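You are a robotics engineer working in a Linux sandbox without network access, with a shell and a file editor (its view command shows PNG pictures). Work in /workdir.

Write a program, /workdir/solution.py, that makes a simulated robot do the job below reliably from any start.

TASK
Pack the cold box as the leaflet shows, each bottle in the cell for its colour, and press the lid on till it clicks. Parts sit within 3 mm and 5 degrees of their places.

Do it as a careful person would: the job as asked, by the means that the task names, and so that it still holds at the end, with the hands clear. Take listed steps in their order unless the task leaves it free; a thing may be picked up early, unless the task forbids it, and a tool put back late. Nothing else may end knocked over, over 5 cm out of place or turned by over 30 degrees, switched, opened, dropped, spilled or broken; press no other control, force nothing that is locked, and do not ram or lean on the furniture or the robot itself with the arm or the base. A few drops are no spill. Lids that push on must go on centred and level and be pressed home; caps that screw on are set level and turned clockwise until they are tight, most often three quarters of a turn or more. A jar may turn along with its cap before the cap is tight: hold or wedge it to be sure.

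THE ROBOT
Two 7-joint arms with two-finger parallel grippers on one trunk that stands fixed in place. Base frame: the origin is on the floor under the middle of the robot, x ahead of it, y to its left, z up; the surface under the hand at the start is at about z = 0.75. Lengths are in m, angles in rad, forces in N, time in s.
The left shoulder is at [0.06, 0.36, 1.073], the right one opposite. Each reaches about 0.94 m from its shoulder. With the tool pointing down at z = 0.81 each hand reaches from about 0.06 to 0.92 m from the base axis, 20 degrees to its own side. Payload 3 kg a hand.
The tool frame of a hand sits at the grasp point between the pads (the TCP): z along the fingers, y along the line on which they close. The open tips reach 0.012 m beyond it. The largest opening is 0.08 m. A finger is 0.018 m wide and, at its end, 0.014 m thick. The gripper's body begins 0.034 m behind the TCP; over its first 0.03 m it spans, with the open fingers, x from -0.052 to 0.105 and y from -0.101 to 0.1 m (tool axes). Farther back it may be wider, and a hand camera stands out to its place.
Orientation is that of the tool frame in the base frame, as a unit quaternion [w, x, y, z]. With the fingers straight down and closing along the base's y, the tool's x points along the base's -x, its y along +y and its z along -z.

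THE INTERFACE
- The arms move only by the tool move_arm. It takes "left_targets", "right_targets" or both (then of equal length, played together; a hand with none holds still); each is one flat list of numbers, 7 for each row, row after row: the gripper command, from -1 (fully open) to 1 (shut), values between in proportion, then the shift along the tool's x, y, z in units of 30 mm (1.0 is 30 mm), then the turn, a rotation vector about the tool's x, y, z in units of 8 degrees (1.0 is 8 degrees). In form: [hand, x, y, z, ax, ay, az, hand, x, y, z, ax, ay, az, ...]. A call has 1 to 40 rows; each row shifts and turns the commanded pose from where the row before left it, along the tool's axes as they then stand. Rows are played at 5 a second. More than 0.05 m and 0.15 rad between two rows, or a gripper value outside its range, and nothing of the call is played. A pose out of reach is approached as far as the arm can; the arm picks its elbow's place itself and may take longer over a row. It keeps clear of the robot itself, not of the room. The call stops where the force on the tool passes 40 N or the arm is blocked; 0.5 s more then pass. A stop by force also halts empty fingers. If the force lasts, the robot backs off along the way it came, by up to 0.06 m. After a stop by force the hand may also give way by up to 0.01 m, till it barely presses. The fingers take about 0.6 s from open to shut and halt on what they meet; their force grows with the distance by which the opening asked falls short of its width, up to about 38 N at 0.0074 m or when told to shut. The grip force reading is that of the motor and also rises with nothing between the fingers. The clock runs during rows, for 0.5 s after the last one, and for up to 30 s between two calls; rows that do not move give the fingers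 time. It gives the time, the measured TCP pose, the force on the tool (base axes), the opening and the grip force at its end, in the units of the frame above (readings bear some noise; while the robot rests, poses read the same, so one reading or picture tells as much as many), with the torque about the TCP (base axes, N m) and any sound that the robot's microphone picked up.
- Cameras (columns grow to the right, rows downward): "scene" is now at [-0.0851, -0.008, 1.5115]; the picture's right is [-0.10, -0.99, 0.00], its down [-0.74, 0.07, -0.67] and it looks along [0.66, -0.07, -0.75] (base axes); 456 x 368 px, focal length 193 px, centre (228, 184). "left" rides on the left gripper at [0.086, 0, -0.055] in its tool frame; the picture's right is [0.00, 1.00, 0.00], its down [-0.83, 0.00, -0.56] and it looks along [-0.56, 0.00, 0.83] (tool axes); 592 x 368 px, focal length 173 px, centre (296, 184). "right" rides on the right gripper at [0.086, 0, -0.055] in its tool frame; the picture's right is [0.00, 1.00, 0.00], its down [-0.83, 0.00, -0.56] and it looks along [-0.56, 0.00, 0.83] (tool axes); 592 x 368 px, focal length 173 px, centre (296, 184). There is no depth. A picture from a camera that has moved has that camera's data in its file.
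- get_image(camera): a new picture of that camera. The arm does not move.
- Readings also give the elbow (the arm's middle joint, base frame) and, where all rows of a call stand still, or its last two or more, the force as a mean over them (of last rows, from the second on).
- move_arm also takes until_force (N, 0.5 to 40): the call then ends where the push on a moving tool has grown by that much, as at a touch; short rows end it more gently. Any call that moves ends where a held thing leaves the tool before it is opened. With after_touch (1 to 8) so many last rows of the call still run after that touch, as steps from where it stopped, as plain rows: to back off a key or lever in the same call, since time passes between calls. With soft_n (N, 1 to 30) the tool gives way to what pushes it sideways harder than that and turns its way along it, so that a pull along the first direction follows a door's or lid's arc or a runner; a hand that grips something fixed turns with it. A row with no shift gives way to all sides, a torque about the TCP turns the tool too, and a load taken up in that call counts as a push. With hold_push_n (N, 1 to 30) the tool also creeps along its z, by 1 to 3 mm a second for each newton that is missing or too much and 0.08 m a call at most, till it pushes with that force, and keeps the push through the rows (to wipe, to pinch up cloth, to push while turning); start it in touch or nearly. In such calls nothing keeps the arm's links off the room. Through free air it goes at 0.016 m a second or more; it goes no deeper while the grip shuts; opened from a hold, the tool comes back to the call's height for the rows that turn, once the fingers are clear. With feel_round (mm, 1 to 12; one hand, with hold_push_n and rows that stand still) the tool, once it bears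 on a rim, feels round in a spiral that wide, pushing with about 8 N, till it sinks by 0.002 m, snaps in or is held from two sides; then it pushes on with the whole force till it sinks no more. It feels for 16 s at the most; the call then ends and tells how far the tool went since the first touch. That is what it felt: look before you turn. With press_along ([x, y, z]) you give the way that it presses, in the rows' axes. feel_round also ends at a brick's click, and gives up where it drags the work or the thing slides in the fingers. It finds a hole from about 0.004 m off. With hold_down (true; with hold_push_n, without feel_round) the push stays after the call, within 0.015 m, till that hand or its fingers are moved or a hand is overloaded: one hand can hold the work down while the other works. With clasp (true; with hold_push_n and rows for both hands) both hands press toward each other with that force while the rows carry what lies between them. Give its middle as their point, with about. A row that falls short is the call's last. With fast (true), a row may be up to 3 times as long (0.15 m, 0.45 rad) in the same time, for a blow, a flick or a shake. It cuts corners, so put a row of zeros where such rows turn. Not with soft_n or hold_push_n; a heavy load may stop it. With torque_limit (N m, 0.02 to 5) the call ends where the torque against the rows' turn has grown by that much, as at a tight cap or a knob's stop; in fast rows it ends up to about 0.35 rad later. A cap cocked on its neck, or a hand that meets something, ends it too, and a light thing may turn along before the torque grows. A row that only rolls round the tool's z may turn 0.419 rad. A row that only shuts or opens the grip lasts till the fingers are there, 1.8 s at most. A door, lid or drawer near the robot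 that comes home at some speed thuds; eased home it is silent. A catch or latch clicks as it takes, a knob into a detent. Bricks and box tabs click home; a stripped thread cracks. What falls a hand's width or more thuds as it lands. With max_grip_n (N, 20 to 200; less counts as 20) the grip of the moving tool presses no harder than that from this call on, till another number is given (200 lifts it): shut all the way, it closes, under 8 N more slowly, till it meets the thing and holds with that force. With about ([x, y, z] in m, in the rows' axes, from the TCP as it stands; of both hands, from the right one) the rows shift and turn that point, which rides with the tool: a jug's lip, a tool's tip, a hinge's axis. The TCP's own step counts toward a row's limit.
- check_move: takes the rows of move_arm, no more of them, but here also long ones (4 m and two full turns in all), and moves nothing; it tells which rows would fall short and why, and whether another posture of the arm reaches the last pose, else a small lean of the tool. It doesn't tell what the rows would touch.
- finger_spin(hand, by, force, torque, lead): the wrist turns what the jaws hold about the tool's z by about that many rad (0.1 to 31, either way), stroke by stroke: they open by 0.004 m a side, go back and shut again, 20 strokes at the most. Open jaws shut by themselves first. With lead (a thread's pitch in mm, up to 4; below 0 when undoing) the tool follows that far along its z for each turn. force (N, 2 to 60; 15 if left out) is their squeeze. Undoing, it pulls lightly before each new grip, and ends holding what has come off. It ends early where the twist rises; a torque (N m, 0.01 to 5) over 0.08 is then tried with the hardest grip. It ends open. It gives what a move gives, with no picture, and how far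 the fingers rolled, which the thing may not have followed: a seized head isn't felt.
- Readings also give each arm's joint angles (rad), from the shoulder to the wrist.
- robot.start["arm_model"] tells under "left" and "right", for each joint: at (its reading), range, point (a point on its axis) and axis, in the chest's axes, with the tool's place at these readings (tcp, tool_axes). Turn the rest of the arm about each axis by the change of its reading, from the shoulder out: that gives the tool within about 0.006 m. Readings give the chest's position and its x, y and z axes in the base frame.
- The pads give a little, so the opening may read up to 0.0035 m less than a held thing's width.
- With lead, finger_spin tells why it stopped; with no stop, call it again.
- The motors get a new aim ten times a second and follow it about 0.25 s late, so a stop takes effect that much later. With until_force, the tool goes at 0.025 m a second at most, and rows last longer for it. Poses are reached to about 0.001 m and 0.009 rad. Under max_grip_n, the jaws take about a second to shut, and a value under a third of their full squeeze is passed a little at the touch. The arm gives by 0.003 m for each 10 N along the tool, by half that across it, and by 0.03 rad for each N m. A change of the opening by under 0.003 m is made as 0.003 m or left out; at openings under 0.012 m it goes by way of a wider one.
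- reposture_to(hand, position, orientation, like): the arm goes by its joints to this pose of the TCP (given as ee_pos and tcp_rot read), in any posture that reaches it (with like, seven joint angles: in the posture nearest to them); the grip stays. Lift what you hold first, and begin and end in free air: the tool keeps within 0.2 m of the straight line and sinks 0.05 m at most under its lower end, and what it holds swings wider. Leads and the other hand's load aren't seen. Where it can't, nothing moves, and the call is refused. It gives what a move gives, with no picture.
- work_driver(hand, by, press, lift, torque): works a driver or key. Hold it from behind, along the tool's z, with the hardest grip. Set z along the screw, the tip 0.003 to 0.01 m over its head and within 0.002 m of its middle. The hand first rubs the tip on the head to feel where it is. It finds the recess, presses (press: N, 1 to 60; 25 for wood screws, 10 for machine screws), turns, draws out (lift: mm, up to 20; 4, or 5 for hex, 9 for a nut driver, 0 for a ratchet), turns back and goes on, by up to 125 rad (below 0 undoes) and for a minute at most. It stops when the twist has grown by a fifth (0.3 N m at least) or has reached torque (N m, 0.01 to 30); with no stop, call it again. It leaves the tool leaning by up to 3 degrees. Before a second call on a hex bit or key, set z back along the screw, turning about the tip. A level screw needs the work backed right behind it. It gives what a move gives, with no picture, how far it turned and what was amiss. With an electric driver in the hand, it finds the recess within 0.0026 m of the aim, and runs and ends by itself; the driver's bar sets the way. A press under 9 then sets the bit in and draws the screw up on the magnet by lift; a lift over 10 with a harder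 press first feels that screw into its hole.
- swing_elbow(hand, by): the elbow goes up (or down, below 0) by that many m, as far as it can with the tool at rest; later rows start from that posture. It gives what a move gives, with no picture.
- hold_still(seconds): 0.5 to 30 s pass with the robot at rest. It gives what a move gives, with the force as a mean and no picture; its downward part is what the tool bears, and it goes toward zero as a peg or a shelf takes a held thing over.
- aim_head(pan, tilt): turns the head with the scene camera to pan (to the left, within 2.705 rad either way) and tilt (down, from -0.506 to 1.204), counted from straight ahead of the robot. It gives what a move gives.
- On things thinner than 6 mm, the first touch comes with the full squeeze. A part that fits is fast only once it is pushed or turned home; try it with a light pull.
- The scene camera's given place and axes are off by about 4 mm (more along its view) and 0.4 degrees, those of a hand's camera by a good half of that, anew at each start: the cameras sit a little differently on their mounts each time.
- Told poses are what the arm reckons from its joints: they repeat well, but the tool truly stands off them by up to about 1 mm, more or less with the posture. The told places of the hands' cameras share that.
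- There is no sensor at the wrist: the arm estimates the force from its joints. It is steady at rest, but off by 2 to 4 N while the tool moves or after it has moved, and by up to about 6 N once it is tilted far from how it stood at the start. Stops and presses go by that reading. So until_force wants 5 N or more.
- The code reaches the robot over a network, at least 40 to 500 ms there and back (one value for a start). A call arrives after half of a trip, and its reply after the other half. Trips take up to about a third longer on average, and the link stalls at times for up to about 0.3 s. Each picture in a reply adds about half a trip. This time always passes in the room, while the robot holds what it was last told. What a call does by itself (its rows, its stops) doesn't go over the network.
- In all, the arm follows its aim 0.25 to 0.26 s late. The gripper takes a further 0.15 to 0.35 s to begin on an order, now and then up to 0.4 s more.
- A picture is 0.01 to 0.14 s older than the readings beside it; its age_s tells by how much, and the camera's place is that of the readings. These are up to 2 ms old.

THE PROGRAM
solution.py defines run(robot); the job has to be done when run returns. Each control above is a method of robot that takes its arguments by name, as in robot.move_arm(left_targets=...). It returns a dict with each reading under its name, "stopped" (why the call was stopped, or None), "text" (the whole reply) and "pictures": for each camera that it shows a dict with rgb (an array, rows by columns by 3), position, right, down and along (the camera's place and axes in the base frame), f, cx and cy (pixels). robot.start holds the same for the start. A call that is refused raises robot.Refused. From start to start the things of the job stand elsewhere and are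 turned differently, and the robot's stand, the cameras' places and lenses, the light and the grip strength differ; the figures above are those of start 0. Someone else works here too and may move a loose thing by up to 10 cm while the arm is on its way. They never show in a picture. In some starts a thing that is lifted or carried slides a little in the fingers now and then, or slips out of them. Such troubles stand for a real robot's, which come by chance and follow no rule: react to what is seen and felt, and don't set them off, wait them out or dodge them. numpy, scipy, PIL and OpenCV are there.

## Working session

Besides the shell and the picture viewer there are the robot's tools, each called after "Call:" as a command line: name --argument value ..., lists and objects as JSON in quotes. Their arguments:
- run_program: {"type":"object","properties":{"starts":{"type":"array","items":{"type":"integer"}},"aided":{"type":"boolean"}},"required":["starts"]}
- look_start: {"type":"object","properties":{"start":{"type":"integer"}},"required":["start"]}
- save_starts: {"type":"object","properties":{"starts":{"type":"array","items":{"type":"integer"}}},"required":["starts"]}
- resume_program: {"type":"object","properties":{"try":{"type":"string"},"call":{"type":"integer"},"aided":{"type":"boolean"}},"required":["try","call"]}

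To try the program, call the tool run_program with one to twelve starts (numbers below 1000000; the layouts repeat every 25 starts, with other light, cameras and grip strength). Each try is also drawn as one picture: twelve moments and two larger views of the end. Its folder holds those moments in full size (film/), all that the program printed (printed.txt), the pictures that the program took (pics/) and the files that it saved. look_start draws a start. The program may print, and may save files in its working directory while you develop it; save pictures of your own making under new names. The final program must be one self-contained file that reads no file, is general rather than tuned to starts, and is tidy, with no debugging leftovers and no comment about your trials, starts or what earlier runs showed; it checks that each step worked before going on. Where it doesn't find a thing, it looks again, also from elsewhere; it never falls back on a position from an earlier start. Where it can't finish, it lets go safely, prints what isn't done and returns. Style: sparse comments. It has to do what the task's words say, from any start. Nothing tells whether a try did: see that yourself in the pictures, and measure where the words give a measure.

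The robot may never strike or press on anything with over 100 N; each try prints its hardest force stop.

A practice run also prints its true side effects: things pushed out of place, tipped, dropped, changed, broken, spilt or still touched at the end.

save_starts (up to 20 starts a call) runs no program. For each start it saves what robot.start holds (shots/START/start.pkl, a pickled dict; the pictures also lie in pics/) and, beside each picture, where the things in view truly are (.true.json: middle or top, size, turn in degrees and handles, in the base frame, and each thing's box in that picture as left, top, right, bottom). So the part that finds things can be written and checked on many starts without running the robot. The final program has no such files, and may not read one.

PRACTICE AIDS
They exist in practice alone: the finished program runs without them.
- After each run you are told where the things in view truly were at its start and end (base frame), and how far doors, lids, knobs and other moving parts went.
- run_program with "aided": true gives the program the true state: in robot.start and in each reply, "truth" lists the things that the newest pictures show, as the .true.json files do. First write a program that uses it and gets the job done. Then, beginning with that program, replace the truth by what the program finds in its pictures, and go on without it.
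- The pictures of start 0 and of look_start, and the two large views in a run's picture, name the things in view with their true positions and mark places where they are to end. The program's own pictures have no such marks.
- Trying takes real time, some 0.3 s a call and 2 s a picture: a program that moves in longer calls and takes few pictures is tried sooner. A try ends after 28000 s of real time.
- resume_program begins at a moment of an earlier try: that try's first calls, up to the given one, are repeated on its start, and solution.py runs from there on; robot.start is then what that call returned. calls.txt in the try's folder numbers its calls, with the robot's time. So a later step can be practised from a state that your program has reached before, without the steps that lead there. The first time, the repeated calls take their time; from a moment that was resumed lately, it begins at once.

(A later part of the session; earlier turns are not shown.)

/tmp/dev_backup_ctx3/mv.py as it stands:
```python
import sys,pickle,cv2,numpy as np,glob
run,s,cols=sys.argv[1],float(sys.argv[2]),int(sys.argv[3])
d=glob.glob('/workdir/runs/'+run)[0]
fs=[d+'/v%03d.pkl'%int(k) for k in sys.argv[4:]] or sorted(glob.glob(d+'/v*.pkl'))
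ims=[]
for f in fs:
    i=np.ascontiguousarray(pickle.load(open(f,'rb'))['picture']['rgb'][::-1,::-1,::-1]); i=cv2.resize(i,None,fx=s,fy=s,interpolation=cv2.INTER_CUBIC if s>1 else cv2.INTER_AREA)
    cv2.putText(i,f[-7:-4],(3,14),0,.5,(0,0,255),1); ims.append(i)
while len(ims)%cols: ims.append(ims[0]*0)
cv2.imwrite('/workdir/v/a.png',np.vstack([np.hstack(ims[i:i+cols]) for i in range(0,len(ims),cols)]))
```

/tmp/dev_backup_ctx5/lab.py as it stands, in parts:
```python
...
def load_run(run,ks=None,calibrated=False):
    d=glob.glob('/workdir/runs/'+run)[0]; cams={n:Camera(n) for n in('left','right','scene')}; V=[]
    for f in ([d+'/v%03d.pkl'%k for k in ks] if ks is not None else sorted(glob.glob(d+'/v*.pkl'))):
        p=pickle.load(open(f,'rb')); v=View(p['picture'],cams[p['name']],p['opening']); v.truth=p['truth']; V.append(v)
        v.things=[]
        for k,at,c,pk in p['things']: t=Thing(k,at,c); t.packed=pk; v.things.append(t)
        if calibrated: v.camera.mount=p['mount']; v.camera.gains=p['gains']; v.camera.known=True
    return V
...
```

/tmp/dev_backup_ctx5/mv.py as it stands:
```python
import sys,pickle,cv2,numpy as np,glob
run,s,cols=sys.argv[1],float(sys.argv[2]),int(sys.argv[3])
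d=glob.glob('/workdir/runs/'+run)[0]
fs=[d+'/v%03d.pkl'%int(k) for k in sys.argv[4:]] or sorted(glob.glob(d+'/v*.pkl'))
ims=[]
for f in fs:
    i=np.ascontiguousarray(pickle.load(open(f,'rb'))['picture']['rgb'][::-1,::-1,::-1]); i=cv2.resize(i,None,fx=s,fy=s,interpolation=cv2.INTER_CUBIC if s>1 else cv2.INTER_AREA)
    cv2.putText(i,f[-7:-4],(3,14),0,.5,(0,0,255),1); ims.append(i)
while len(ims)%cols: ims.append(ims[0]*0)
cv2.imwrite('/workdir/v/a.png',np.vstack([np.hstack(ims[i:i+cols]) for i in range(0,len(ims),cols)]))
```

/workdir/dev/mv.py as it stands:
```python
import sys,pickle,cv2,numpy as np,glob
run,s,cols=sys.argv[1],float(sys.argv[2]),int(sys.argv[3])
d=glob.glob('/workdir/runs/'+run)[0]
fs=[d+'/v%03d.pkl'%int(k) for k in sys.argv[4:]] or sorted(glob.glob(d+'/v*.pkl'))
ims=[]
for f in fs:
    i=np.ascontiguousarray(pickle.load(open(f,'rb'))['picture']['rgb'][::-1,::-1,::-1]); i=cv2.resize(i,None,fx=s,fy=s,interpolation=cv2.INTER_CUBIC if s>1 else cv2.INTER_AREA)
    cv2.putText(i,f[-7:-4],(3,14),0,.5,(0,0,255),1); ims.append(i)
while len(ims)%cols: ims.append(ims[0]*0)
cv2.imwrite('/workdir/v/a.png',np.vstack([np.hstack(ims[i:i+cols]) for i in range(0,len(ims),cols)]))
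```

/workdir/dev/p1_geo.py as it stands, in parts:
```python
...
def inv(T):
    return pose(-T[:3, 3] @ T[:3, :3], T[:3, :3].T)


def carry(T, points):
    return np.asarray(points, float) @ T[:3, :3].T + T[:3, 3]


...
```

```bash
cd /workdir/dev; cat p3_see.py; cat lab.py res.py x.py slip.py
```

```text
# ---------------------------------------------------------------- pictures

class Camera:
    """What has been learnt of a camera: how it sits on its mount, and its colour cast."""

    def __init__(self, name):
        self.name = name
        self.mount = np.eye(4)
        self.gains = np.ones(3, np.float32)
        self.known = False


MOUNT_SPREAD = [0.002, 0.002, 0.0045, 0.004, 0.004, 0.004]


def ramp(value, low, high):
    return np.clip((value - low) / (high - low), 0, 1)


# Middle and half-width of the hue, and the least saturation.
HUES = {'pink': (338, 17, 0.36), 'green': (122, 26, 0.36), 'yellow': (46, 11, 0.66), 'blue': (208, 16, 0.50),
        'orange': (17, 10, 0.68), 'wood': (35, 13, 0.28)}
FLAVOURS = ('pink', 'green', 'yellow')
GLARE = 40  # how much brighter than it reads an overexposed colour channel is taken to be


class View:
    def __init__(self, picture, camera, opening=None):
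        axes = np.array([picture['right'], picture['down'], picture['along']], float).T
        self.told = pose(picture['position'], Rotation.from_matrix(axes).as_matrix())
        self.camera, self.opening = camera, opening
        self.f, self.centre = picture['f'], np.array([picture['cx'], picture['cy']])
        self.rgb = cv2.GaussianBlur(np.asarray(picture['rgb'])[..., :3].astype(np.float32), (0, 0), 0.5)
        self.size = np.array(self.rgb.shape[1::-1])
        self.tool = None if opening is None else self.told @ inv(EYE)
        self.usable = np.ones(self.rgb.shape[:2], np.float32)
        if opening is not None:
            self.usable[int(self.centre[1] + 0.76 * self.f):] = 0
            for side in (1, -1):
                for part in (FINGER[:, 2] > -0.01, FINGER[:, 2] < 0):
                    points = np.vstack([FINGER[part], FINGER[part] - (0, 0, 0.008)]) + (0, opening / 2, 0)
                    pixels = self.pixels(carry(inv(EYE), points * (1, side, 1)))
                    cv2.fillConvexPoly(self.usable, cv2.convexHull(pixels.round().astype(np.int32)), 0)
            self.usable = cv2.erode(self.usable, np.ones((13, 13)))
        self.usable[:3] = self.usable[-3:] = self.usable[:, :3] = self.usable[:, -3:] = 0

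    @property
    def eye(self):
        return self.told @ self.camera.mount

    def pixels(self, local):
        ahead = local[..., 2:] > 0.02
        return np.where(ahead, self.centre + self.f * local[..., :2] / np.maximum(local[..., 2:], 0.02), -99.0)

    def project(self, points):
        return self.pixels(carry(inv(self.eye), points))

    @staticmethod
    def sample(image, pixels, method=cv2.INTER_LINEAR):
        spots = (pixels.reshape(-1, 2) - 0.5).astype(np.float32)
        count = len(spots)
        spots = np.vstack([spots, np.zeros((-count % 512 + 512, 2), np.float32)]).reshape(-1, 512, 2)
        values = cv2.remap(image, spots, None, method).reshape(-1, *image.shape[2:])
        return values[:count].reshape(pixels.shape[:-1] + image.shape[2:])

    def colours(self, pale=1.0):
        """For each colour a picture that runs from 0 to 1 where that colour shows."""
        clipped = ramp(self.rgb, 244, 254)
        balanced = (self.rgb + GLARE * clipped) * self.camera.gains / 255
        hue, saturation, value = cv2.split(cv2.cvtColor(balanced, cv2.COLOR_RGB2HSV))
        lit = ramp(value, 0.05, 0.12) * self.usable
        maps = {name: lit * ramp(saturation / pale, least - 0.08, least + 0.04)
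                * ramp(np.abs((hue - middle + 180) % 360 - 180), width + 3, width - 3)
                for name, (middle, width, least) in HUES.items()}
        _, green, blue = cv2.split(balanced)
        glaring_yellow = lit * clipped[..., 0] * ramp(green, 0.8, 0.9) * ramp(blue / (green + 1e-6), 0.62, 0.52)
        maps['yellow'] = np.maximum(maps['yellow'], glaring_yellow)
        maps['wood'] *= 1 - maps['yellow']
        maps['white'] = self.usable * ramp(saturation, 0.3, 0.2) * ramp(value, 0.25, 0.4)
        return maps

    def slopes(self, pixels, normals, reach, greys=1.0):
        """How fast the picture changes along each normal, in half pixels to just beyond reach; and the peaks."""
        steps = np.arange(-reach - 1.5, reach + 1.51, 0.5)
        across = pixels[:, None] + steps[:, None] * normals[:, None]
        along = normals[:, None, ::-1] * (1, -1)
        profile = sum(self.sample(self.rgb, across + k * along, cv2.INTER_CUBIC) for k in (-1.3, 0, 1.3)) / 3
        profile = (2 - greys) * (profile - (1 - greys) * profile.mean(2, keepdims=True))
        slope = np.linalg.norm(profile[:, 2:] - profile[:, :-2], axis=2)
        return slope, (slope[:, 1:-1] >= slope[:, :-2]) & (slope[:, 1:-1] > slope[:, 2:])

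    def find_edges(self, pixels, normals, reach, greys=1.0):
        """The offset along each normal to the likeliest edge within reach, and that edge's strength."""
        slope, peak = self.slopes(pixels, normals, reach, greys)
        steps = np.arange(-reach - 0.5, reach + 0.51, 0.5)
        merit = peak * np.sqrt(slope[:, 1:-1]) * np.exp(-0.5 * (steps / (0.7 * reach)) ** 2)
        row, best = np.arange(len(pixels)), merit.argmax(1)
        a, b, c = slope[row, best], slope[row, best + 1], slope[row, best + 2]
        return steps[best] + 0.25 * (a - c) / np.minimum(a - 2 * b + c, -1e-6), b * (merit.max(1) > 0)


def visible_edges(view, eye, shape, at, others):
    """Points on the shape's edges that the view shows, with their pixels and normals."""
    local = inv(eye) @ at
    seen_from = inv(local)[:3, 3]
    lines = shape.edges(seen_from)
    span = np.linalg.norm(lines[:, 1] - lines[:, 0], axis=1)
    spacing = max(0.002, 3 * np.linalg.norm(seen_from - shape.middle) / view.f)
    counts = np.maximum(np.where(span > 0.008, shape.fewest, 1), span / spacing).astype(int)
    lines = np.repeat(lines, counts, axis=0)
    share = np.concatenate([(np.arange(n) + 0.5) / n for n in counts] + [np.zeros(0)])[:, None]
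    points = lines[:, 0] + share * (lines[:, 1] - lines[:, 0])
    pixels = view.pixels(carry(local, points))
    along = view.pixels(carry(local, points + 1e-4 * unit(lines[:, 1] - lines[:, 0]))) - pixels
    keep = (view.sample(view.usable, pixels) > 0.99) & (np.linalg.norm(along, axis=1) > 1e-3)
    keep[keep] = ~hidden(seen_from, points[keep], shape.solids, -shape.shrink)
    for other in others:
        if keep.any():
            grown = -0.001 if other.kind in ('board', 'leaflet') else 0.0012
            keep[keep] = ~hidden(eye[:3, 3], carry(at, points[keep]), other.solids(), grown)
    return points[keep], pixels[keep], unit(along[keep])[:, ::-1] * (1, -1)


def worth(strength):
    return 0.6 * ramp(strength, 2.5, 7) + 0.4 * ramp(strength, 7, 25)


def best_shift(edges, effects):
    """A search over the unknowns, counted in their spreads, for the values that put most points on edges.

    Each row of edges marks the edges along one point's normal; effects tell how the unknowns move it.
    """
    random = np.random.default_rng(0)
    _, sizes, ways = np.linalg.svd(effects / np.sqrt(len(effects)), full_matrices=False)
    ways, sizes = ways[sizes > 0.15], sizes[sizes > 0.15]
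    moves = (2 * ways @ effects.T).astype(np.float32)
    rows, last = np.arange(len(edges)) * edges.shape[1], edges.shape[1] - 1
    trials = random.normal(size=(3000, len(ways))) * random.uniform(0.3, 1.3, (3000, 1))
    for blur, kept in ((1.5, 40), (1.2, 24), (1.0, 12), (0.8, 6), (0.7, 3), (0.6, 1)):
        table = np.zeros_like(edges)
        for k in range(-int(5 * blur), int(5 * blur) + 1):
            np.maximum(table, np.roll(edges, k, 1) * np.exp(-0.5 * (k / 2 / blur) ** 2), out=table)
        table[:, [0, -1]] = 0
        spots = np.clip(trials.astype(np.float32) @ moves + last / 2 + 0.5, 0, last).astype(int)
        scores = table.ravel()[rows + spots].sum(1) - 0.7 * (trials ** 2).sum(1)
        best = trials[np.argsort(-scores)[:kept]]
        steps = random.normal(size=(1200 // kept, *best.shape)) * np.minimum(0.5, 0.5 * blur / sizes)
        trials = np.vstack([best, *(best + steps)])
    return best[0] @ ways


class Fit:
    """Fits a shape's pose to the edges in some views, from a guess and its spread (in the shape's axes).

    Given the pose as each view alone shows it (apart), it also fits the mount of the views' camera.
    """

    def __init__(self, shape, guess, spread, views, others=(), jitter=0.0004, apart=None, pivot=None):
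        self.shape, self.guess, self.views, self.apart = shape, guess, views, apart
        self.pivot = shape.middle if pivot is None else pivot
        self.others = solid(others)
        sigma = [*spread, *(MOUNT_SPREAD if apart else [0] * 6)]
        for view in views:
            known = view.camera.known or apart
            sigma += [jitter] * 3 + [2 * jitter] * 3 if known else MOUNT_SPREAD
        sigma = np.array(sigma + [shape.stoutness]) + 1e-7
        self.x = np.zeros(len(sigma))
        if apart:
            self.x[12:-1] = np.ravel([untwist(inv(v.told) @ guess @ inv(T) @ v.eye) for v, T in zip(views, apart)])
        else:
            self.search(sigma)
        for reach in (2.5, 2, 1.5, 1.5):
            H, g, hits = np.diag(sigma ** -2), -self.x / sigma ** 2, dict.fromkeys(views, np.zeros((2, 0)))
            for view, pixels, normals, J in self.samples():
                offset, strength = view.find_edges(pixels, normals, reach, self.shape.greys)
                weight = ramp(strength, 2, 14) / (1 + (offset / (0.3 * reach)) ** 2) / 0.6 ** 2
                H += J.T @ (J * weight[:, None])
                g += J.T @ (weight * offset)
                hits[view] = np.array([ramp(strength, 2.5, 6), worth(strength)]) * ramp(np.abs(offset), 1.0, 0.6)
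            self.x += np.linalg.solve(H, g)
        self.at, self.moved, self.mount = self.placed(), self.x[:6], twist(self.x[6:12])
        self.doubt = np.sqrt(np.diag(np.linalg.inv(H)))[:6]
        self.matches = [found.sum() / (len(found) + 5) for found, _ in hits.values()]
        hits = np.hstack([np.zeros((2, 0)), *hits.values()])
        self.count = hits.shape[1]
        self.match = hits[0].sum() / (self.count + 5)
        self.merit = hits[1].sum() - 0.3 * self.count - 0.5 * np.sum((self.moved / sigma[:6]) ** 2)

    def placed(self):
        centre = pose(self.pivot)
        return self.guess @ centre @ twist(self.x[:6]) @ inv(centre)

    def samples(self):
        """For each view: edge pixels, their normals, and how the unknowns move them along these."""
        at = self.placed()
        for k, view in enumerate(self.views):
            own = slice(12 + 6 * k, 18 + 6 * k)
            eye = (view.told if self.apart else view.eye) @ twist(self.x[6:12] + self.x[own])
            points, pixels, normals = visible_edges(view, eye, self.shape, at, self.others)
            if len(points) > 3:
                local = inv(eye) @ at
                seen = carry(local, points)
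                a = np.c_[normals, -(normals * seen[:, :2]).sum(1) / seen[:, 2]] * view.f / seen[:, 2:]
                J = np.zeros((len(points), len(self.x)))
                J[:, :3] = a @ (inv(eye) @ self.guess)[:3, :3]
                J[:, 3:6] = np.cross(points - self.pivot, a @ local[:3, :3])
                J[:, 6:12] = J[:, own] = -np.c_[a, np.cross(seen, a)]
                J[:, -1] = (a @ local[:3, :3] * self.shape.outward(points)).sum(1)
                yield view, pixels + self.x[-1] * J[:, -1:] * normals, normals, J

    def search(self, sigma):
        samples = list(self.samples())
        if samples:
            effects = np.vstack([J for *_, J in samples]) * sigma
            reach = int(np.clip(3 * np.percentile(np.linalg.norm(effects, axis=1), 80), 4, 30))
            slopes = [view.slopes(pixels, normals, reach, self.shape.greys) for view, pixels, normals, _ in samples]
            edges = np.vstack([peak * worth(slope[:, 1:-1]) for slope, peak in slopes])
            thin = len(edges) // 300 + 1
            self.x += sigma * best_shift(edges[::thin], effects[::thin])


def best_fit(shape, guesses, spread, views, others=(), **options):
    return max((Fit(shape, guess, spread, views, others, **options) for guess in guesses), key=lambda f: f.merit)


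class Plane:
    """A level grid of cells, for finding things by their look from above."""

    def __init__(self, frame, x0, x1, y0, y1, cell):
        self.frame, self.cell = frame, cell
        self.x, self.y = np.meshgrid(np.arange(x0, x1, cell), np.arange(y0, y1, cell))

    def points(self, z):
        return carry(self.frame, np.stack([self.x, self.y, np.full_like(self.x, z)], -1))

    def match(self, layer, spots, yaw):
        """For each cell, the layer's mean over the spots when they are turned by yaw and put there."""
        cells = np.round(np.asarray(spots)[:, :2] @ turn([0, 0, yaw])[:2, :2].T / self.cell).astype(int)
        half = np.abs(cells).max(0)
        kernel = np.zeros(2 * half[::-1] + 1, np.float32)
        np.add.at(kernel, (cells[:, 1] + half[1], cells[:, 0] + half[0]), 1 / len(cells))
        return cv2.filter2D(layer.astype(np.float32), -1, kernel, borderType=cv2.BORDER_CONSTANT)

    def peaks(self, scores, yaws, z, count, apart):
        """The best poses in a stack of scores, one layer for each yaw."""
        scores, found = np.array(scores), []
        for _ in range(count):
            k, i, j = np.unravel_index(scores.argmax(), scores.shape)
            found.append((scores[k, i, j], self.frame @ flat(self.x[i, j], self.y[i, j], z, yaws[k])))
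            near = np.hypot(self.x - self.x[i, j], self.y - self.y[i, j]) < apart
            for m in np.flatnonzero(np.abs(wrap(np.array(yaws) - yaws[k])) < 0.15):
                scores[m][near] = -9
        return found


def patch(x0, x1, y0, y1, step=0.01):
    return np.array(list(itertools.product(np.arange(x0, x1 + 1e-6, step), np.arange(y0, y1 + 1e-6, step))))


def find_board(views, table):
    """Likely places of the box, from the colours of the packing board and of what stands on it."""
    plane = Plane(np.eye(4), -0.2, 1.5, -1.2, 1.4, 0.008)
    maps = [view.colours() for view in views]

    def layer(colour, z):
        pixels = [view.project(plane.points(table + BOARD_THICK + z)) for view in views]
        shows = sum(View.sample(m[colour], p) for m, p in zip(maps, pixels))
        return shows / (sum(View.sample(v.usable, p) for v, p in zip(views, pixels)) + 0.5)

    x0, x1, y0, y1 = BOARD_SPAN
    packs = [(x, y + d) for name, x, y, _ in HOLDERS if name == 'ice pack' for d in np.linspace(-0.04, 0.04, 9)]
    beyond = np.vstack([patch(x0, x1, y0 - 0.035, y0 - 0.015), patch(x1 + 0.015, x1 + 0.06, y0, y1)])
    wood, blue, white = layer('wood', 0), layer('blue', 0.075) + layer('blue', 0.045), layer('white', 0.075)
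    terms = [(wood, patch(x0 + 0.1, x1 - 0.01, y0 + 0.01, -0.08), 1.0), (wood, beyond, -1.0), (blue, packs, 0.5),
             (blue, np.array(packs) + (0, 0.11), -0.25), (layer('orange', 0.075), [HOLDERS[-1][1:3]], 0.2),
             (white - layer('wood', 0.075), patch(-0.125, 0.125, -0.06, 0.06), 0.7)]
    yaws = np.radians(np.arange(-180, 1, 2.5))
    scores = [sum(w * plane.match(image, spots, yaw) for image, spots, w in terms) for yaw in yaws]
    return plane.peaks(scores, yaws, table + BOARD_THICK, 3, 0.03)


"""dev: load the parts into one namespace"""
import glob,pickle,json,sys,time
for f in sorted(glob.glob('/workdir/dev/p[0-9]_*.py')): exec(compile(open(f).read(),f,'exec'))
from meas import tile
def truth(i):
    t={}
    for c in ['scene','right','left']:
        for x in json.load(open(f'/workdir/shots/{i%25}/pics/000_{c}.true.json'))['things']: t[(x['name'],tuple(x['centre']))]=x
    return list(t.values())
def true_box(i):
    T=truth(i); b=[x for x in T if x['name']=='cold box']
    if b: return flat(*b[0]['centre'][:2],.759,np.radians(b[0]['yaw']))
    b=[x for x in T if x['name']=='long divider'][0]; return flat(*b['centre'][:2],.759,np.radians(b['yaw']))@pose((.03,.124,0))
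def overlay(view,things,others=(),s=3,crop=True):
    im=cv2.resize(np.clip(view.rgb[...,::-1],0,255).astype(np.uint8),None,fx=s,fy=s,interpolation=cv2.INTER_CUBIC); allp=[]
    for t in things:
        _,px,_=visible_edges(view,view.eye,t.shape,t.at,[o for o in others if o is not t and o.kind!='backdrop']); allp.append(px)
        for a in px: cv2.circle(im,(int(a[0]*s),int(a[1]*s)),1,(0,0,255) if t.colour not in('pink','orange') else (255,255,0),-1)
    allp=np.vstack(allp) if allp else []
    if crop and len(allp):
        lo=np.maximum((allp.min(0)-12)*s,0).astype(int); hi=((allp.max(0)+12)*s).astype(int); im=im[lo[1]:hi[1],lo[0]:hi[0]]
    return im[::-1,::-1] if view.opening is not None else im

class FakeRobot:
    def __init__(s,i): s.start=pickle.load(open(f'/workdir/shots/{i}/start.pkl','rb'))
def true_things(i,T=None,B=None):
    B=true_box(i) if B is None else B; out=[Thing('box',B),Thing('board',B),Thing('backdrop',B)]
    for x in (T or truth(i)):
        n=x['name']; c=np.array(x['centre']); y=np.radians(x.get('yaw',0)); t=np.radians(x.get('tilt',0))
        if 'bottle' in n:
            R=np.eye(3)
            if t>.1:
                d=yaw_of(B)+np.pi/2
                R=turn([0,0,d])@turn([0,t,0])
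            out.append(Thing('bottle',pose(c-R[:,2]*.046,R),n.split()[0]))
        elif 'lid' in n: out.append(Thing('lid',flat(c[0],c[1],c[2]-.036,y)))
        elif 'leaflet' in n: out.append(Thing('leaflet',flat(c[0],c[1],.75,yaw_of(B))))
    for n,x,y,yaw in HOLDERS: out.append(Thing(n,B@flat(x,y,0,yaw)))
    return out

np.set_printoptions(suppress=True,linewidth=200)
def dev(*a):
    if VERB: print('   ',*[('%.3g'%v if isinstance(v,(float,np.floating)) else v.round(1) if isinstance(v,np.ndarray) else v) for v in a])
VERB=True
def load_run(run,ks=None,calibrated=False):
    d=glob.glob('/workdir/runs/'+run)[0]; cams={n:Camera(n) for n in('left','right','scene')}; V=[]
    for f in ([d+'/v%03d.pkl'%k for k in ks] if ks is not None else sorted(glob.glob(d+'/v*.pkl'))):
        p=pickle.load(open(f,'rb')); v=View(p['picture'],cams[p['name']],p['opening']); v.truth=p['truth']; V.append(v)
        v.things=[]
        for k,at,c,pk in p['things']: t=Thing(k,at,c); t.packed=pk; v.things.append(t)
        if calibrated: v.camera.mount=p['mount']; v.camera.gains=p['gains']; v.camera.known=True
    return V
def bench(run,k,cls=None):
    v=load_run(run,[k],True)[0]; b=(cls or Packer)(FakeRobot(int(run.split('start')[1])%25)); b.things=v.things
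    for t in b.things:
        if t.kind in('box','board','backdrop','leaflet'): setattr(b,t.kind,t)
    a=[a for a in b.arms if a.side==v.camera.name][0]; a.aim=a.at=v.tool; a.width=v.opening
    return b,a,v
def dev_plan(tag,p,b):
    print(tag,p.thing.name,p.arm.side,(p.style[:3,3]*1e3).round(),'lean %.0f cost %.1f'%(np.degrees(np.arctan2(p.style[0,2],-p.style[2,2])),p.cost),(carry(inv(b.board.at),p.target[:3,3])*1e3).round())

# ---- development only: go on from a view of an earlier run
def _survey(self):
    import glob
    restore(self, RUN, K)
    d = glob.glob('/workdir/runs/' + RUN)[0]
    k = [int(l.split()[2][1:]) for l in open(d + '/log.txt') if ' read ' in l][0]
    p = _pk.load(open(d + '/v%03d.pkl' % k, 'rb'))
    cam = [a.camera for a in self.arms if a.side == p['name']][0]
    for t in self.things:
        if t.kind in ('bottle', 'ice pack', 'logger', 'long divider', 'short divider') and abs(carry(inv(self.box.at), t.at[:3, 3]) - (0, 0, FLOOR)).dot((0, 0, 1)) < .008 and support(self.board, t.middle()) == FLOOR: t.packed = True
    self.skip = sum(t.packed for t in self.things)
    SETUP(self)
    return read_leaflet(self.leaflet, View(p['picture'], cam, p['opening']))
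_pack = Packer.pack
def _pack2(self, name, cell):
    if self.skip: self.skip -= 1; return
    _pack(self, name, cell)
    self.left = getattr(self, 'left', STEPS_MORE) - 1
    if not self.left: dev('ENOUGH'); raise SystemExit
Packer.survey, Packer.pack = _survey, _pack2
STEPS_MORE = 99
def SETUP(self): pass
RUN, K, STEPS_MORE = '066_start160', 119, 1
def SETUP(self):
    self.jolted = True
    C = [flat(c * CELL_X, r * CELL_Y, FLOOR) for r in (1, -1) for c in (-1, 0, 1)]
    for t in self.things:
        if t.kind == 'bottle': self.filled.append((t, min(C, key=lambda c: np.linalg.norm((self.box.at @ c - t.at)[:3, 3]))))

# ---- development only: made-up slips
import random as _rnd
_S = dict(load=None, left=None, rng=None, counts={})
_ga = Rec.__getattr__
def _slipping(s, k):
    g = _ga(s, k)
    if k != 'move_arm': return g
    def h(**kw):
        if _S['rng'] is None: _S['rng'] = _rnd.Random(str(s.start['left_ee_pos']) + str(s.start['pictures']['scene']['f']) + SEED)
        side = 'left' if 'left_targets' in kw else 'right'
        arm = [a for a in s.bench.arms if a.side == side][0]; rows = kw[side + '_targets']; n = len(rows) // 7
        if arm.load is None: _S['load'] = None
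        elif arm.load is not _S['load']:
            _S['load'] = arm.load; key = (arm.load.kind, len(s.bench.to_do)); r = _S['rng']
            _S['left'] = r.choice([2, 3, 4, 5, 6, 7, 8, 9, 10, 12, 14, 17]) if r.random() < ODDS.get(arm.load.kind, 0) and _S['counts'].get(key, 0) < 1 else None
            if _S['left']: _S['counts'][key] = 1
        if arm.load is None or not _S['left'] or len(kw) > 1: return g(**kw)
        if _S['left'] > n: _S['left'] -= n; return g(**kw)
        m, _S['left'] = _S['left'], None
        rows = (rows + [1.0] + [0.0] * 6 + [1.0] + [0.0] * 6 + [1.0] + [0.0] * 6)[:7 * (m + 2)]
        for j in range(m - 1, m + 2): rows[7 * j] = 1 - 2 * (arm.grips.width + 0.005) / WIDE
        g(**{side + '_targets': rows[:280]})
        out = g(**{side + '_targets': ([1.0] + [0.0] * 6) * 4})
        out['stopped'] = 'made-up: the held thing left the tool'; dev('STOP row %d' % m, out['stopped'])
        return out
    return h
Rec.__getattr__ = _slipping
ODDS = {'bottle': 0.4, 'ice pack': 0.5, 'lid': 0.2}
SEED = 'b'
```

```bash
cd /workdir; ls runs/070_start172 | head -30; cat runs/070_start172/log.txt | cut -c1-220 | sed -n 1,90p
```

```text
calls.txt
film
film.png
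joints.txt
log.txt
off.txt
pics
printed.txt
solution.py
v000.pkl
v001.pkl
v002.pkl
v003.pkl
v004.pkl
v005.pkl
v006.pkl
v007.pkl
v008.pkl
v009.pkl
v010.pkl
v011.pkl
v012.pkl
v013.pkl
v014.pkl
v015.pkl
v016.pkl
v017.pkl
v018.pkl
v019.pkl
v020.pkl
  0.0 #0 v-1 board 1.88 0.918
  4.3 #1 v-1 KEY left joints allow a turn about the tool's z of [4.538, -2.967]
  6.8 #2 v-1 KEY right joints allow a turn about the tool's z of [1.222, -4.712]
  6.8 #3 v-1 KEY taken 
 11.4 #7 v2 calib 0.02 0.961 -3.07 [-0.9 -0.1 -0.4 -2.7 0.5 0.4]
 11.4 #7 v2 calib 0.0006 0.961 -0.138 [-0.9 1.7 -2.7 -2.8 0.5 0.5]
 28.9 #17 v7 read [1.0 3.0] [9.7 9.3 9.5]
 28.9 #17 v7 read [1.0 2.0] [9.4 9.4 8.3]
 28.9 #17 v7    steady 14.2 0.412 23.3 16.6
 28.9 #17 v7    steady 14.1 0.334 -2.92 18.2
 28.9 #17 v7    steady 16.9 0.389 10.8 17.8
 28.9 #17 v7    steady 17.8 0.296 -18 35.5
 28.9 #17 v7    steady 18.7 0.486 34.9 12.8
 28.9 #17 v7    steady 9.42 0.302 -21.8 41.5
 28.9 #17 v7 bottle pink 0.833 0.78 [153.1 -187.8 46.3] 0.278
 28.9 #17 v7 bottle pink 0.784 0.834 [472.9 65.8 36.9] 0.436
 28.9 #17 v7    steady 8.13 0.336 -16.9 31.1
 28.9 #17 v7    steady 14.7 0.341 -8.67 42.3
 28.9 #17 v7    steady 17.9 0.393 2.36 38
 28.9 #17 v7 bottle yellow 0.778 0.793 [369.3 -65.8 45.9] 0.434
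 28.9 #17 v7 bottle green 0.776 0.873 [325.5 52.2 45.7] 0.239
 28.9 #17 v7    steady 6.69 0.274 -33.3 33
 28.9 #17 v7    steady 2.73 0.277 -28.9 45.6
 28.9 #17 v7    steady 15 0.318 -12.6 19.6
 28.9 #17 v7    steady 4.22 0.239 -46.6 55
 28.9 #17 v7    steady 6.13 0.249 -52.5 57
 28.9 #17 v7    steady 7.36 0.272 -36.2 60.4
 28.9 #17 v7 bottle green 0.769 0.767 [240.4 -60.5 46.1] 0.412
 28.9 #17 v7 bottle yellow 0.71 0.839 [209.2 64.5 45.5] 0.3
 45.4 #24 v10 calib 0.02 0.935 -4 [-2.2 0.9 2.3 -1.4 2.1 2.3]
 45.4 #24 v10 calib 0.0006 0.935 -0.133 [-2.2 2.7 -1.0 -1.6 2.1 2.3]
 51.8 #28 v12 lid 0.894 [-297.3 -36.6 0.5] 54.7
 51.8 #28 v12 PLAN long divider left [0.0 0.0 52.0] lean 0 skew 180 drop 0.028 cost 0.429 from [-30.0 -124.0 0.0] tilt 0.0344 to [0.2 0.0 16.0]
 62.0 #32 v14 refit long divider [80.7 96.1] 381 [-0.1 0.4 0.5 -5.0 -2.2 -3.8] 209 209 1
 67.9 #35 v14 shut 2.3 26.2 [0.5 0.0 51.8]
 72.0 #38 v15 gauge 0.851 178 [-0.0 -0.2 -0.0 7.2 0.0 -3.1] 96.4 far 96.4 [-0.0 -0.2 -0.0 7.2 0.0 -3.1] 2.3
 73.6 #40 v16 gauge 0.789 177 [-0.0 0.1 0.0 3.6 0.0 4.8] 87.1 far 87.1 [-0.0 0.1 0.0 3.6 0.0 4.8] 2.3
 73.6 #40 v16    true [0.7 0.7 50.0] tilt 1 span 0 boxerr [-0.6 -0.1 0.2 1.3 -1.0 2.2]
 92.1 #45 v16 down [1.1 0.4 26.8] [1.7 0.6 0.9] False
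 99.2 #50 v18 check long divider 0.852 268 [0.8 -0.3 0.5 -0.0 3.6 -6.3] [0.3 0.3 0.5 7.4 3.1 1.3] 1
 99.2 #50 v18    true [0.7 0.7 0.0] tilt 0 span -0 boxerr [0.8 -0.1 0.2 1.3 -1.0 2.2]
 99.2 #50 v18 PLAN short divider left [0.0 0.0 55.0] lean 0 skew 180 drop 0.019 cost 0.356 from [-95.0 -180.0 0.0] tilt 0.0344 to [-24.7 -0.0 16.3]
107.0 #54 v20 refit short divider [85.8 93.0] 243 [-0.1 0.5 1.1 0.1 -12.5 -2.5] 133 133 1
113.0 #57 v20 shut 2.8 26.2 [0.6 0.6 54.7]
116.9 #59 v20 STOP stopped in row 8 (left hand): the held thing left the tool; the commanded pose is now the measured one
116.9 #59 v20 KEY heard thud
116.9 #59 v20 SOUND heard thud
116.9 #59 v20 TROUBLE the left hand did not get through (stopped in row 8 (left hand): the held thing left the tool; the commanded pose is now the measured one)
123.1 #63 v20 PLAN short divider left [0.0 0.0 55.0] lean 0 skew 0 drop 0.019 cost 0.355 from [-94.7 -179.5 1.1] tilt 0.737 to [-24.7 -0.0 16.3]
131.1 #67 v22 refit short divider [18.9 47.1] 240 [-2.1 -0.8 0.2 -8.3 0.5 1.2] -0.913 4.87 1
131.1 #67 v22 TROUBLE the short divider is not where it was
131.1 #67 v22 PLAN short divider left [0.0 0.0 55.0] lean 0 skew 0 drop 0.019 cost 0.355 from [-94.7 -179.5 1.1] tilt 0.737 to [-24.7 -0.0 16.3]
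140.8 #71 v24 refit short divider [20.4 47.3] 240 [-2.1 -0.8 0.0 -4.5 1.2 2.0] 0.95 4.31 1
140.8 #71 v24 TROUBLE the short divider is not where it was
140.8 #71 v24 PLAN short divider left [0.0 0.0 55.0] lean 0 skew 0 drop 0.019 cost 0.355 from [-94.7 -179.5 1.1] tilt 0.737 to [-24.7 -0.0 16.3]
150.5 #75 v26 refit short divider [21.2 51.7] 240 [-2.3 -1.0 0.4 -4.0 -0.4 -4.4] 5.26 12.2 1
150.5 #75 v26 TROUBLE the short divider is not where it was
150.5 #75 v26 PLAN short divider left [0.0 0.0 55.0] lean 0 skew 0 drop 0.019 cost 0.355 from [-94.7 -179.5 1.1] tilt 0.737 to [-24.7 -0.0 16.3]
160.1 #79 v28 refit short divider [18.8 50.7] 239 [-2.0 -0.4 -0.2 5.9 1.6 0.8] 2.94 10.5 1
160.1 #79 v28 TROUBLE the short divider is not where it was
160.1 #79 v28 PLAN short divider left [0.0 0.0 55.0] lean 0 skew 0 drop 0.019 cost 0.355 from [-94.7 -179.5 1.1] tilt 0.737 to [-24.7 -0.0 16.3]
169.8 #83 v30 refit short divider [18.8 46.6] 238 [-1.8 -0.3 -0.2 -3.6 -0.2 0.4] -4.5 9.71 1
169.8 #83 v30 TROUBLE the short divider is not where it was
169.8 #83 v30 PLAN short divider left [0.0 0.0 55.0] lean 0 skew 0 drop 0.019 cost 0.355 from [-94.7 -179.5 1.1] tilt 0.737 to [-24.7 -0.0 16.3]
179.6 #87 v32 refit short divider [17.0 48.6] 238 [-2.2 -0.6 -0.3 -3.0 -1.0 1.8] 0.522 10.1 1
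179.6 #87 v32 TROUBLE the short divider is not where it was
179.6 #87 v32 PLAN short divider left [0.0 0.0 55.0] lean 0 skew 0 drop 0.019 cost 0.355 from [-94.7 -179.5 1.1] tilt 0.737 to [-24.7 -0.0 16.3]
189.1 #91 v34 refit short divider [18.7 46.5] 240 [-2.3 -0.7 0.1 0.1 -0.6 2.7] 0.158 6.61 1
189.1 #91 v34 TROUBLE the short divider is not where it was
189.1 #91 v34 PLAN short divider left [0.0 0.0 55.0] lean 0 skew 0 drop 0.019 cost 0.355 from [-94.7 -179.5 1.1] tilt 0.737 to [-24.7 -0.0 16.3]
198.7 #95 v36 refit short divider [21.6 47.1] 240 [-2.2 -0.9 0.3 0.4 1.7 -0.7] 2.24 4.79 1
198.7 #95 v36 TROUBLE the short divider is not where it was
198.7 #95 v36 PLAN short divider left [0.0 0.0 55.0] lean 0 skew 0 drop 0.019 cost 0.355 from [-94.7 -179.5 1.1] tilt 0.737 to [-24.7 -0.0 16.3]
208.3 #99 v38 refit short divider [17.1 44.4] 241 [-2.5 -0.9 0.0 -1.8 -0.6 -0.0] -4.61 -2.42 1
208.3 #99 v38 TROUBLE the short divider is not where it was
208.3 #99 v38 FAILED the short divider is not where it was
```

```bash
cd /workdir/dev; python mv.py 070_start172 2 2 20 21 22 2>&1 | tail -3; python - <<'E'
from lab import *
for k in (20,21,22,38):
    v=load_run('070_start172',[k],True)[0]
    B=[t for t in v.things if t.kind=='board'][0].at
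    for x in v.truth:
        if 'divider' in x['name']: print(k,x['name'],(carry(inv(B),x['centre'])*1e3).round(1),{a:b for a,b in x.items() if a not in('name','centre')})
E
```

```text
20 long divider [-1.6 -0.6 44.1] {'size': [0.166, 0.003, 0.056], 'yaw': -135.0, 'tilt': 0, 'foot_top_z': [0.775, 0.831]}
20 short divider [ -95.5 -179.9   28.3] {'size': [0.099, 0.003, 0.056], 'yaw': -135.0, 'tilt': 0, 'foot_top_z': [0.759, 0.815]}
20 short divider [  34.6 -180.3   28.2] {'size': [0.099, 0.003, 0.056], 'yaw': -135.0, 'tilt': 0, 'foot_top_z': [0.759, 0.815]}
21 long divider [-1.6 -0.6 44.1] {'size': [0.166, 0.003, 0.056], 'yaw': -135.0, 'tilt': 0, 'foot_top_z': [0.775, 0.831]}
21 short divider [ -79.8 -140.4   28.2] {'size': [0.099, 0.003, 0.056], 'yaw': -156.0, 'tilt': 0, 'foot_top_z': [0.759, 0.815]}
21 short divider [  34.6 -180.3   28.2] {'size': [0.099, 0.003, 0.056], 'yaw': -135.0, 'tilt': 0, 'foot_top_z': [0.759, 0.815]}
22 long divider [-1.6 -0.6 44.1] {'size': [0.166, 0.003, 0.056], 'yaw': -135.0, 'tilt': 0, 'foot_top_z': [0.775, 0.831]}
22 short divider [ -79.8 -140.4   28.2] {'size': [0.099, 0.003, 0.056], 'yaw': -156.0, 'tilt': 0, 'foot_top_z': [0.759, 0.815]}
22 short divider [  34.6 -180.3   28.2] {'size': [0.099, 0.003, 0.056], 'yaw': -135.0, 'tilt': 0, 'foot_top_z': [0.759, 0.815]}
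38 long divider [-1.6 -0.6 44.1] {'size': [0.166, 0.003, 0.056], 'yaw': -135.0, 'tilt': 0, 'foot_top_z': [0.775, 0.831]}
38 short divider [ -79.8 -140.4   28.2] {'size': [0.099, 0.003, 0.056], 'yaw': -156.0, 'tilt': 0, 'foot_top_z': [0.759, 0.815]}
38 short divider [  34.6 -180.3   28.2] {'size': [0.099, 0.003, 0.056], 'yaw': -135.0, 'tilt': 0, 'foot_top_z': [0.759, 0.815]}
```

View /workdir/v/a.png

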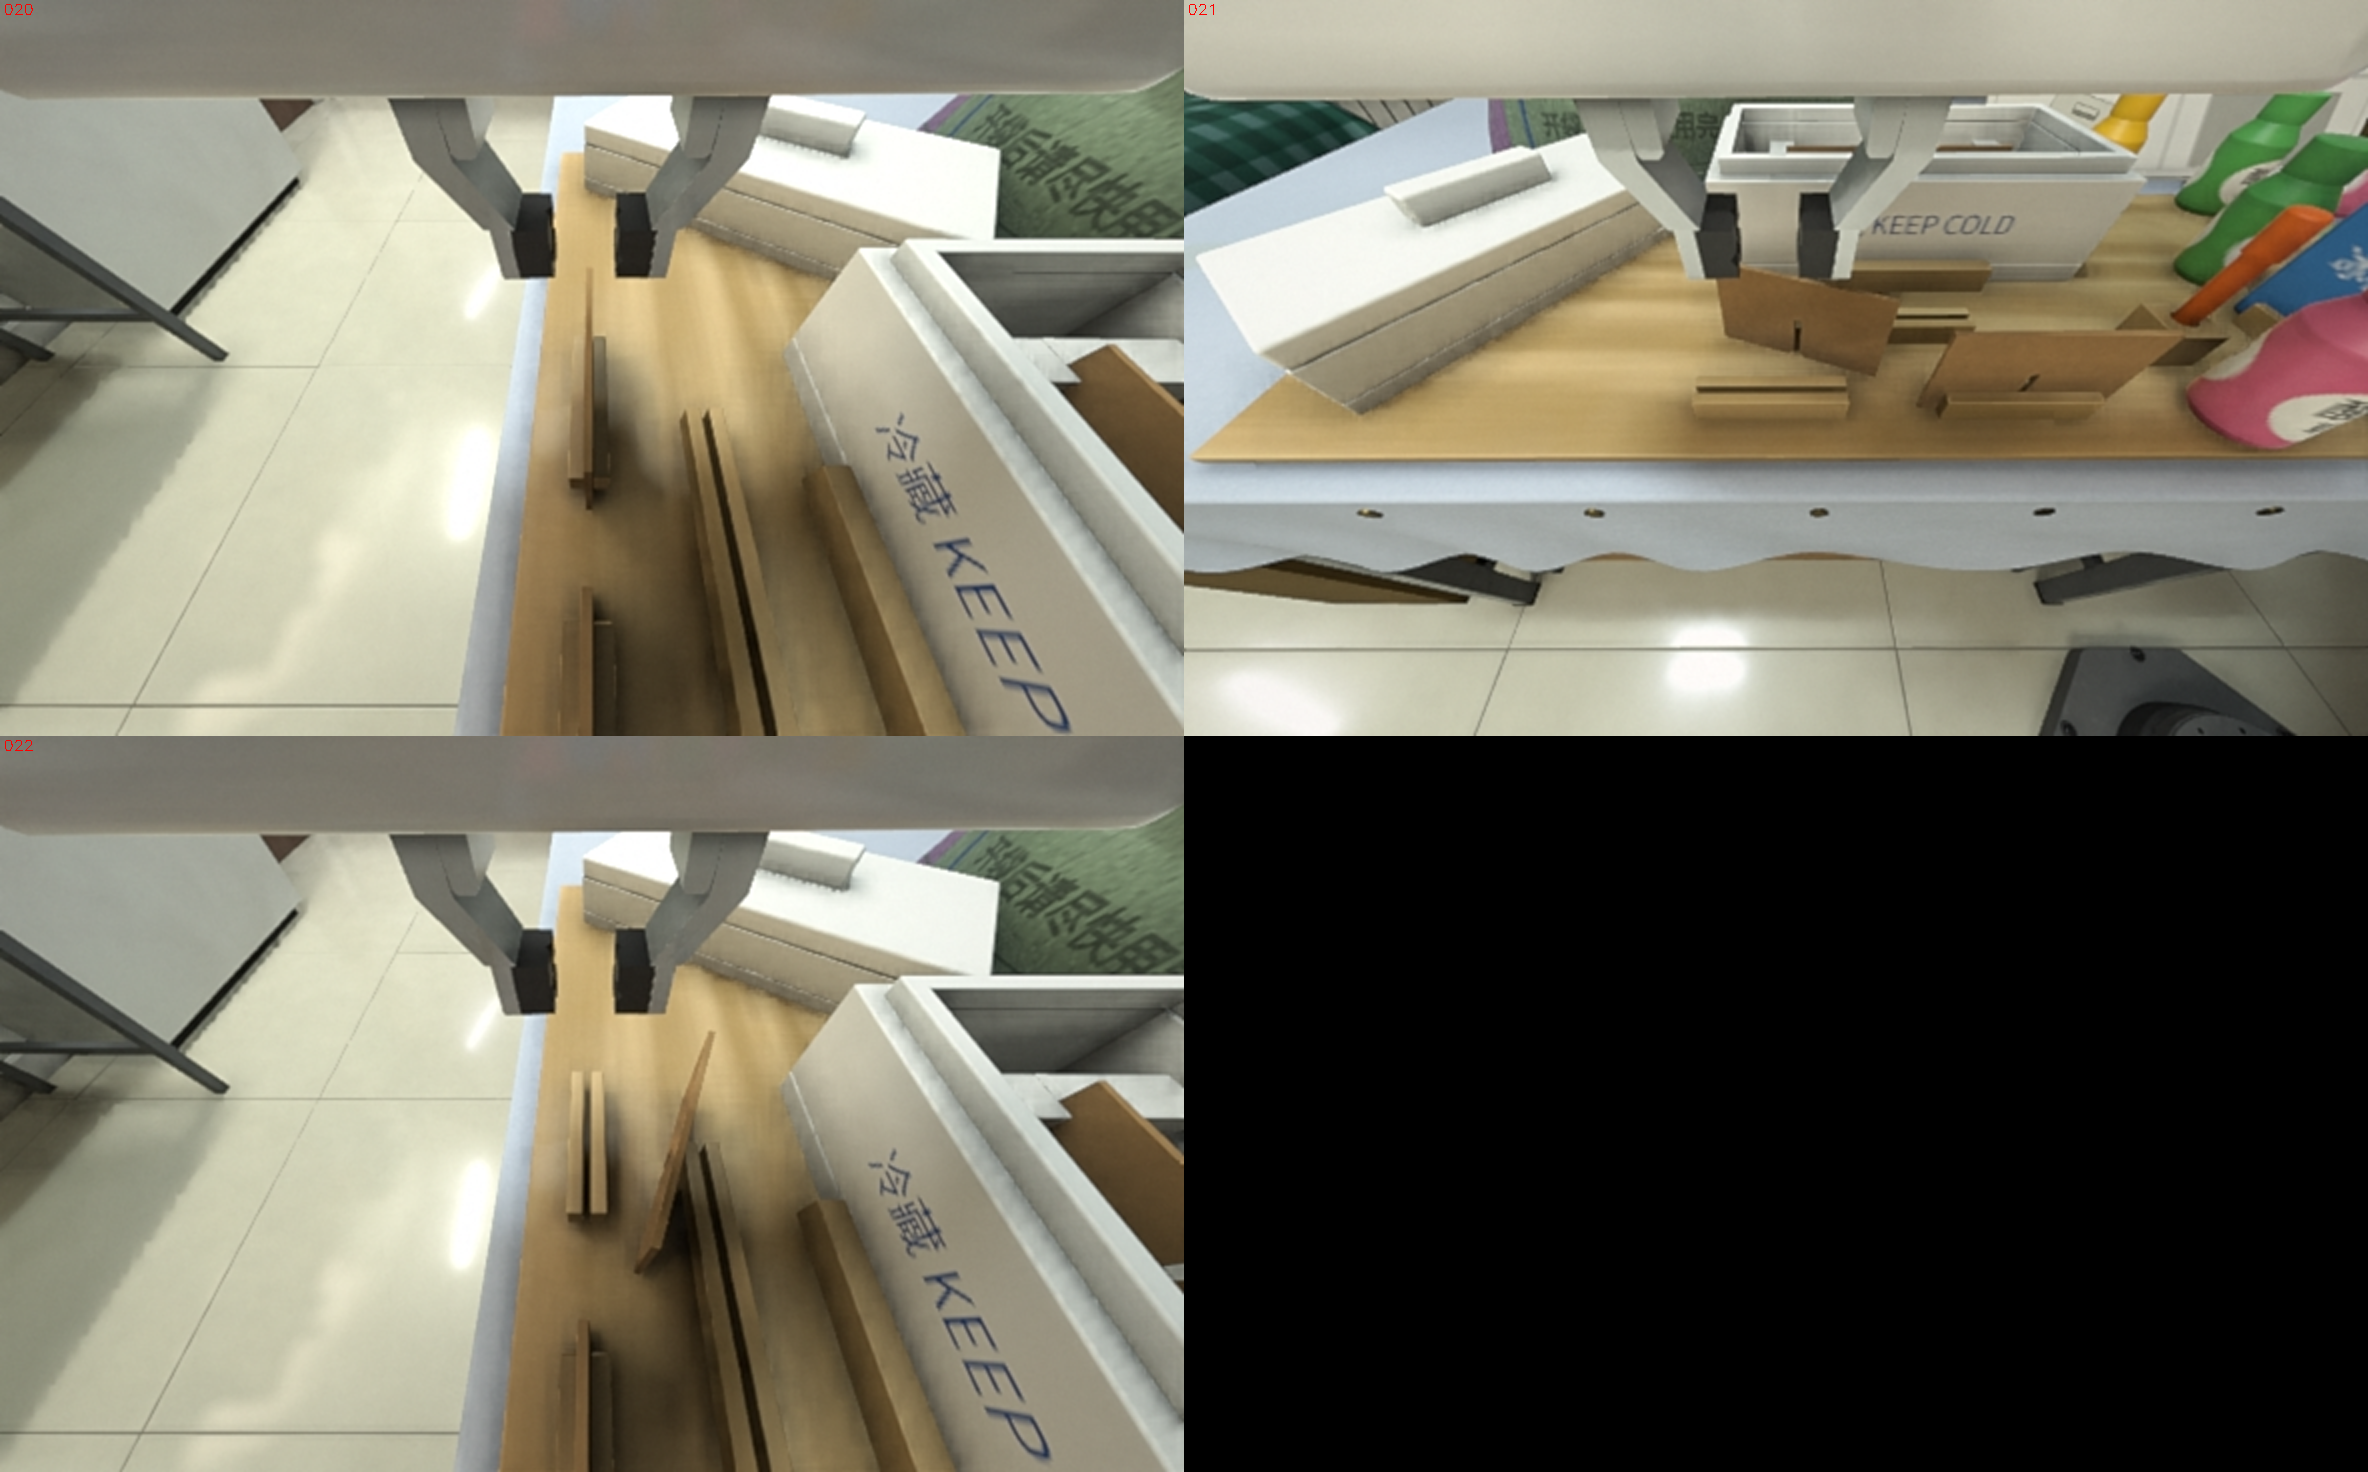

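```bash
cd /workdir/dev; cat t22.py | head -30; python t22.py 2>&1 | tail -40
```

```text
import glob,re,sys
for d in sorted(glob.glob('/workdir/runs/'+sys.argv[1])):
    try: L=open(d+'/log.txt').read().split('\n')
    except: continue
    for i,l in enumerate(L):
        if ' STOP ' in l and 'left the tool' in l:
            pl=[x for x in L[:i] if ' PLAN ' in x or ' STAGE ' in x]; sh=[x for x in L[:i] if ' shut ' in x]
            if not pl or not sh: continue
            m=re.search(r'(PLAN|STAGE) (.*?) (left|right).*from (\[.*?\])',pl[-1])
            if not m: continue
            nx=[x for x in L[i:] if (' PLAN ' in x or ' STAGE ' in x) and m[2] in x or 'SCOOP' in x]
            n=re.search(r'from (\[.*?\]) tilt (\S+)',nx[0]) if nx else None
            print(d[-11:],m[2],'dt %.1f'%(float(l.split()[0])-float(sh[-1].split()[0])),re.search(r'row \d+',l)[0],m[4],'->',n.groups() if n else None)
Traceback (most recent call last):
  File "/workdir/dev/t22.py", line 2, in <module>
    for d in sorted(glob.glob('/workdir/runs/'+sys.argv[1])):
                                               ~~~~~~~~^^^
IndexError: list index out of range
```

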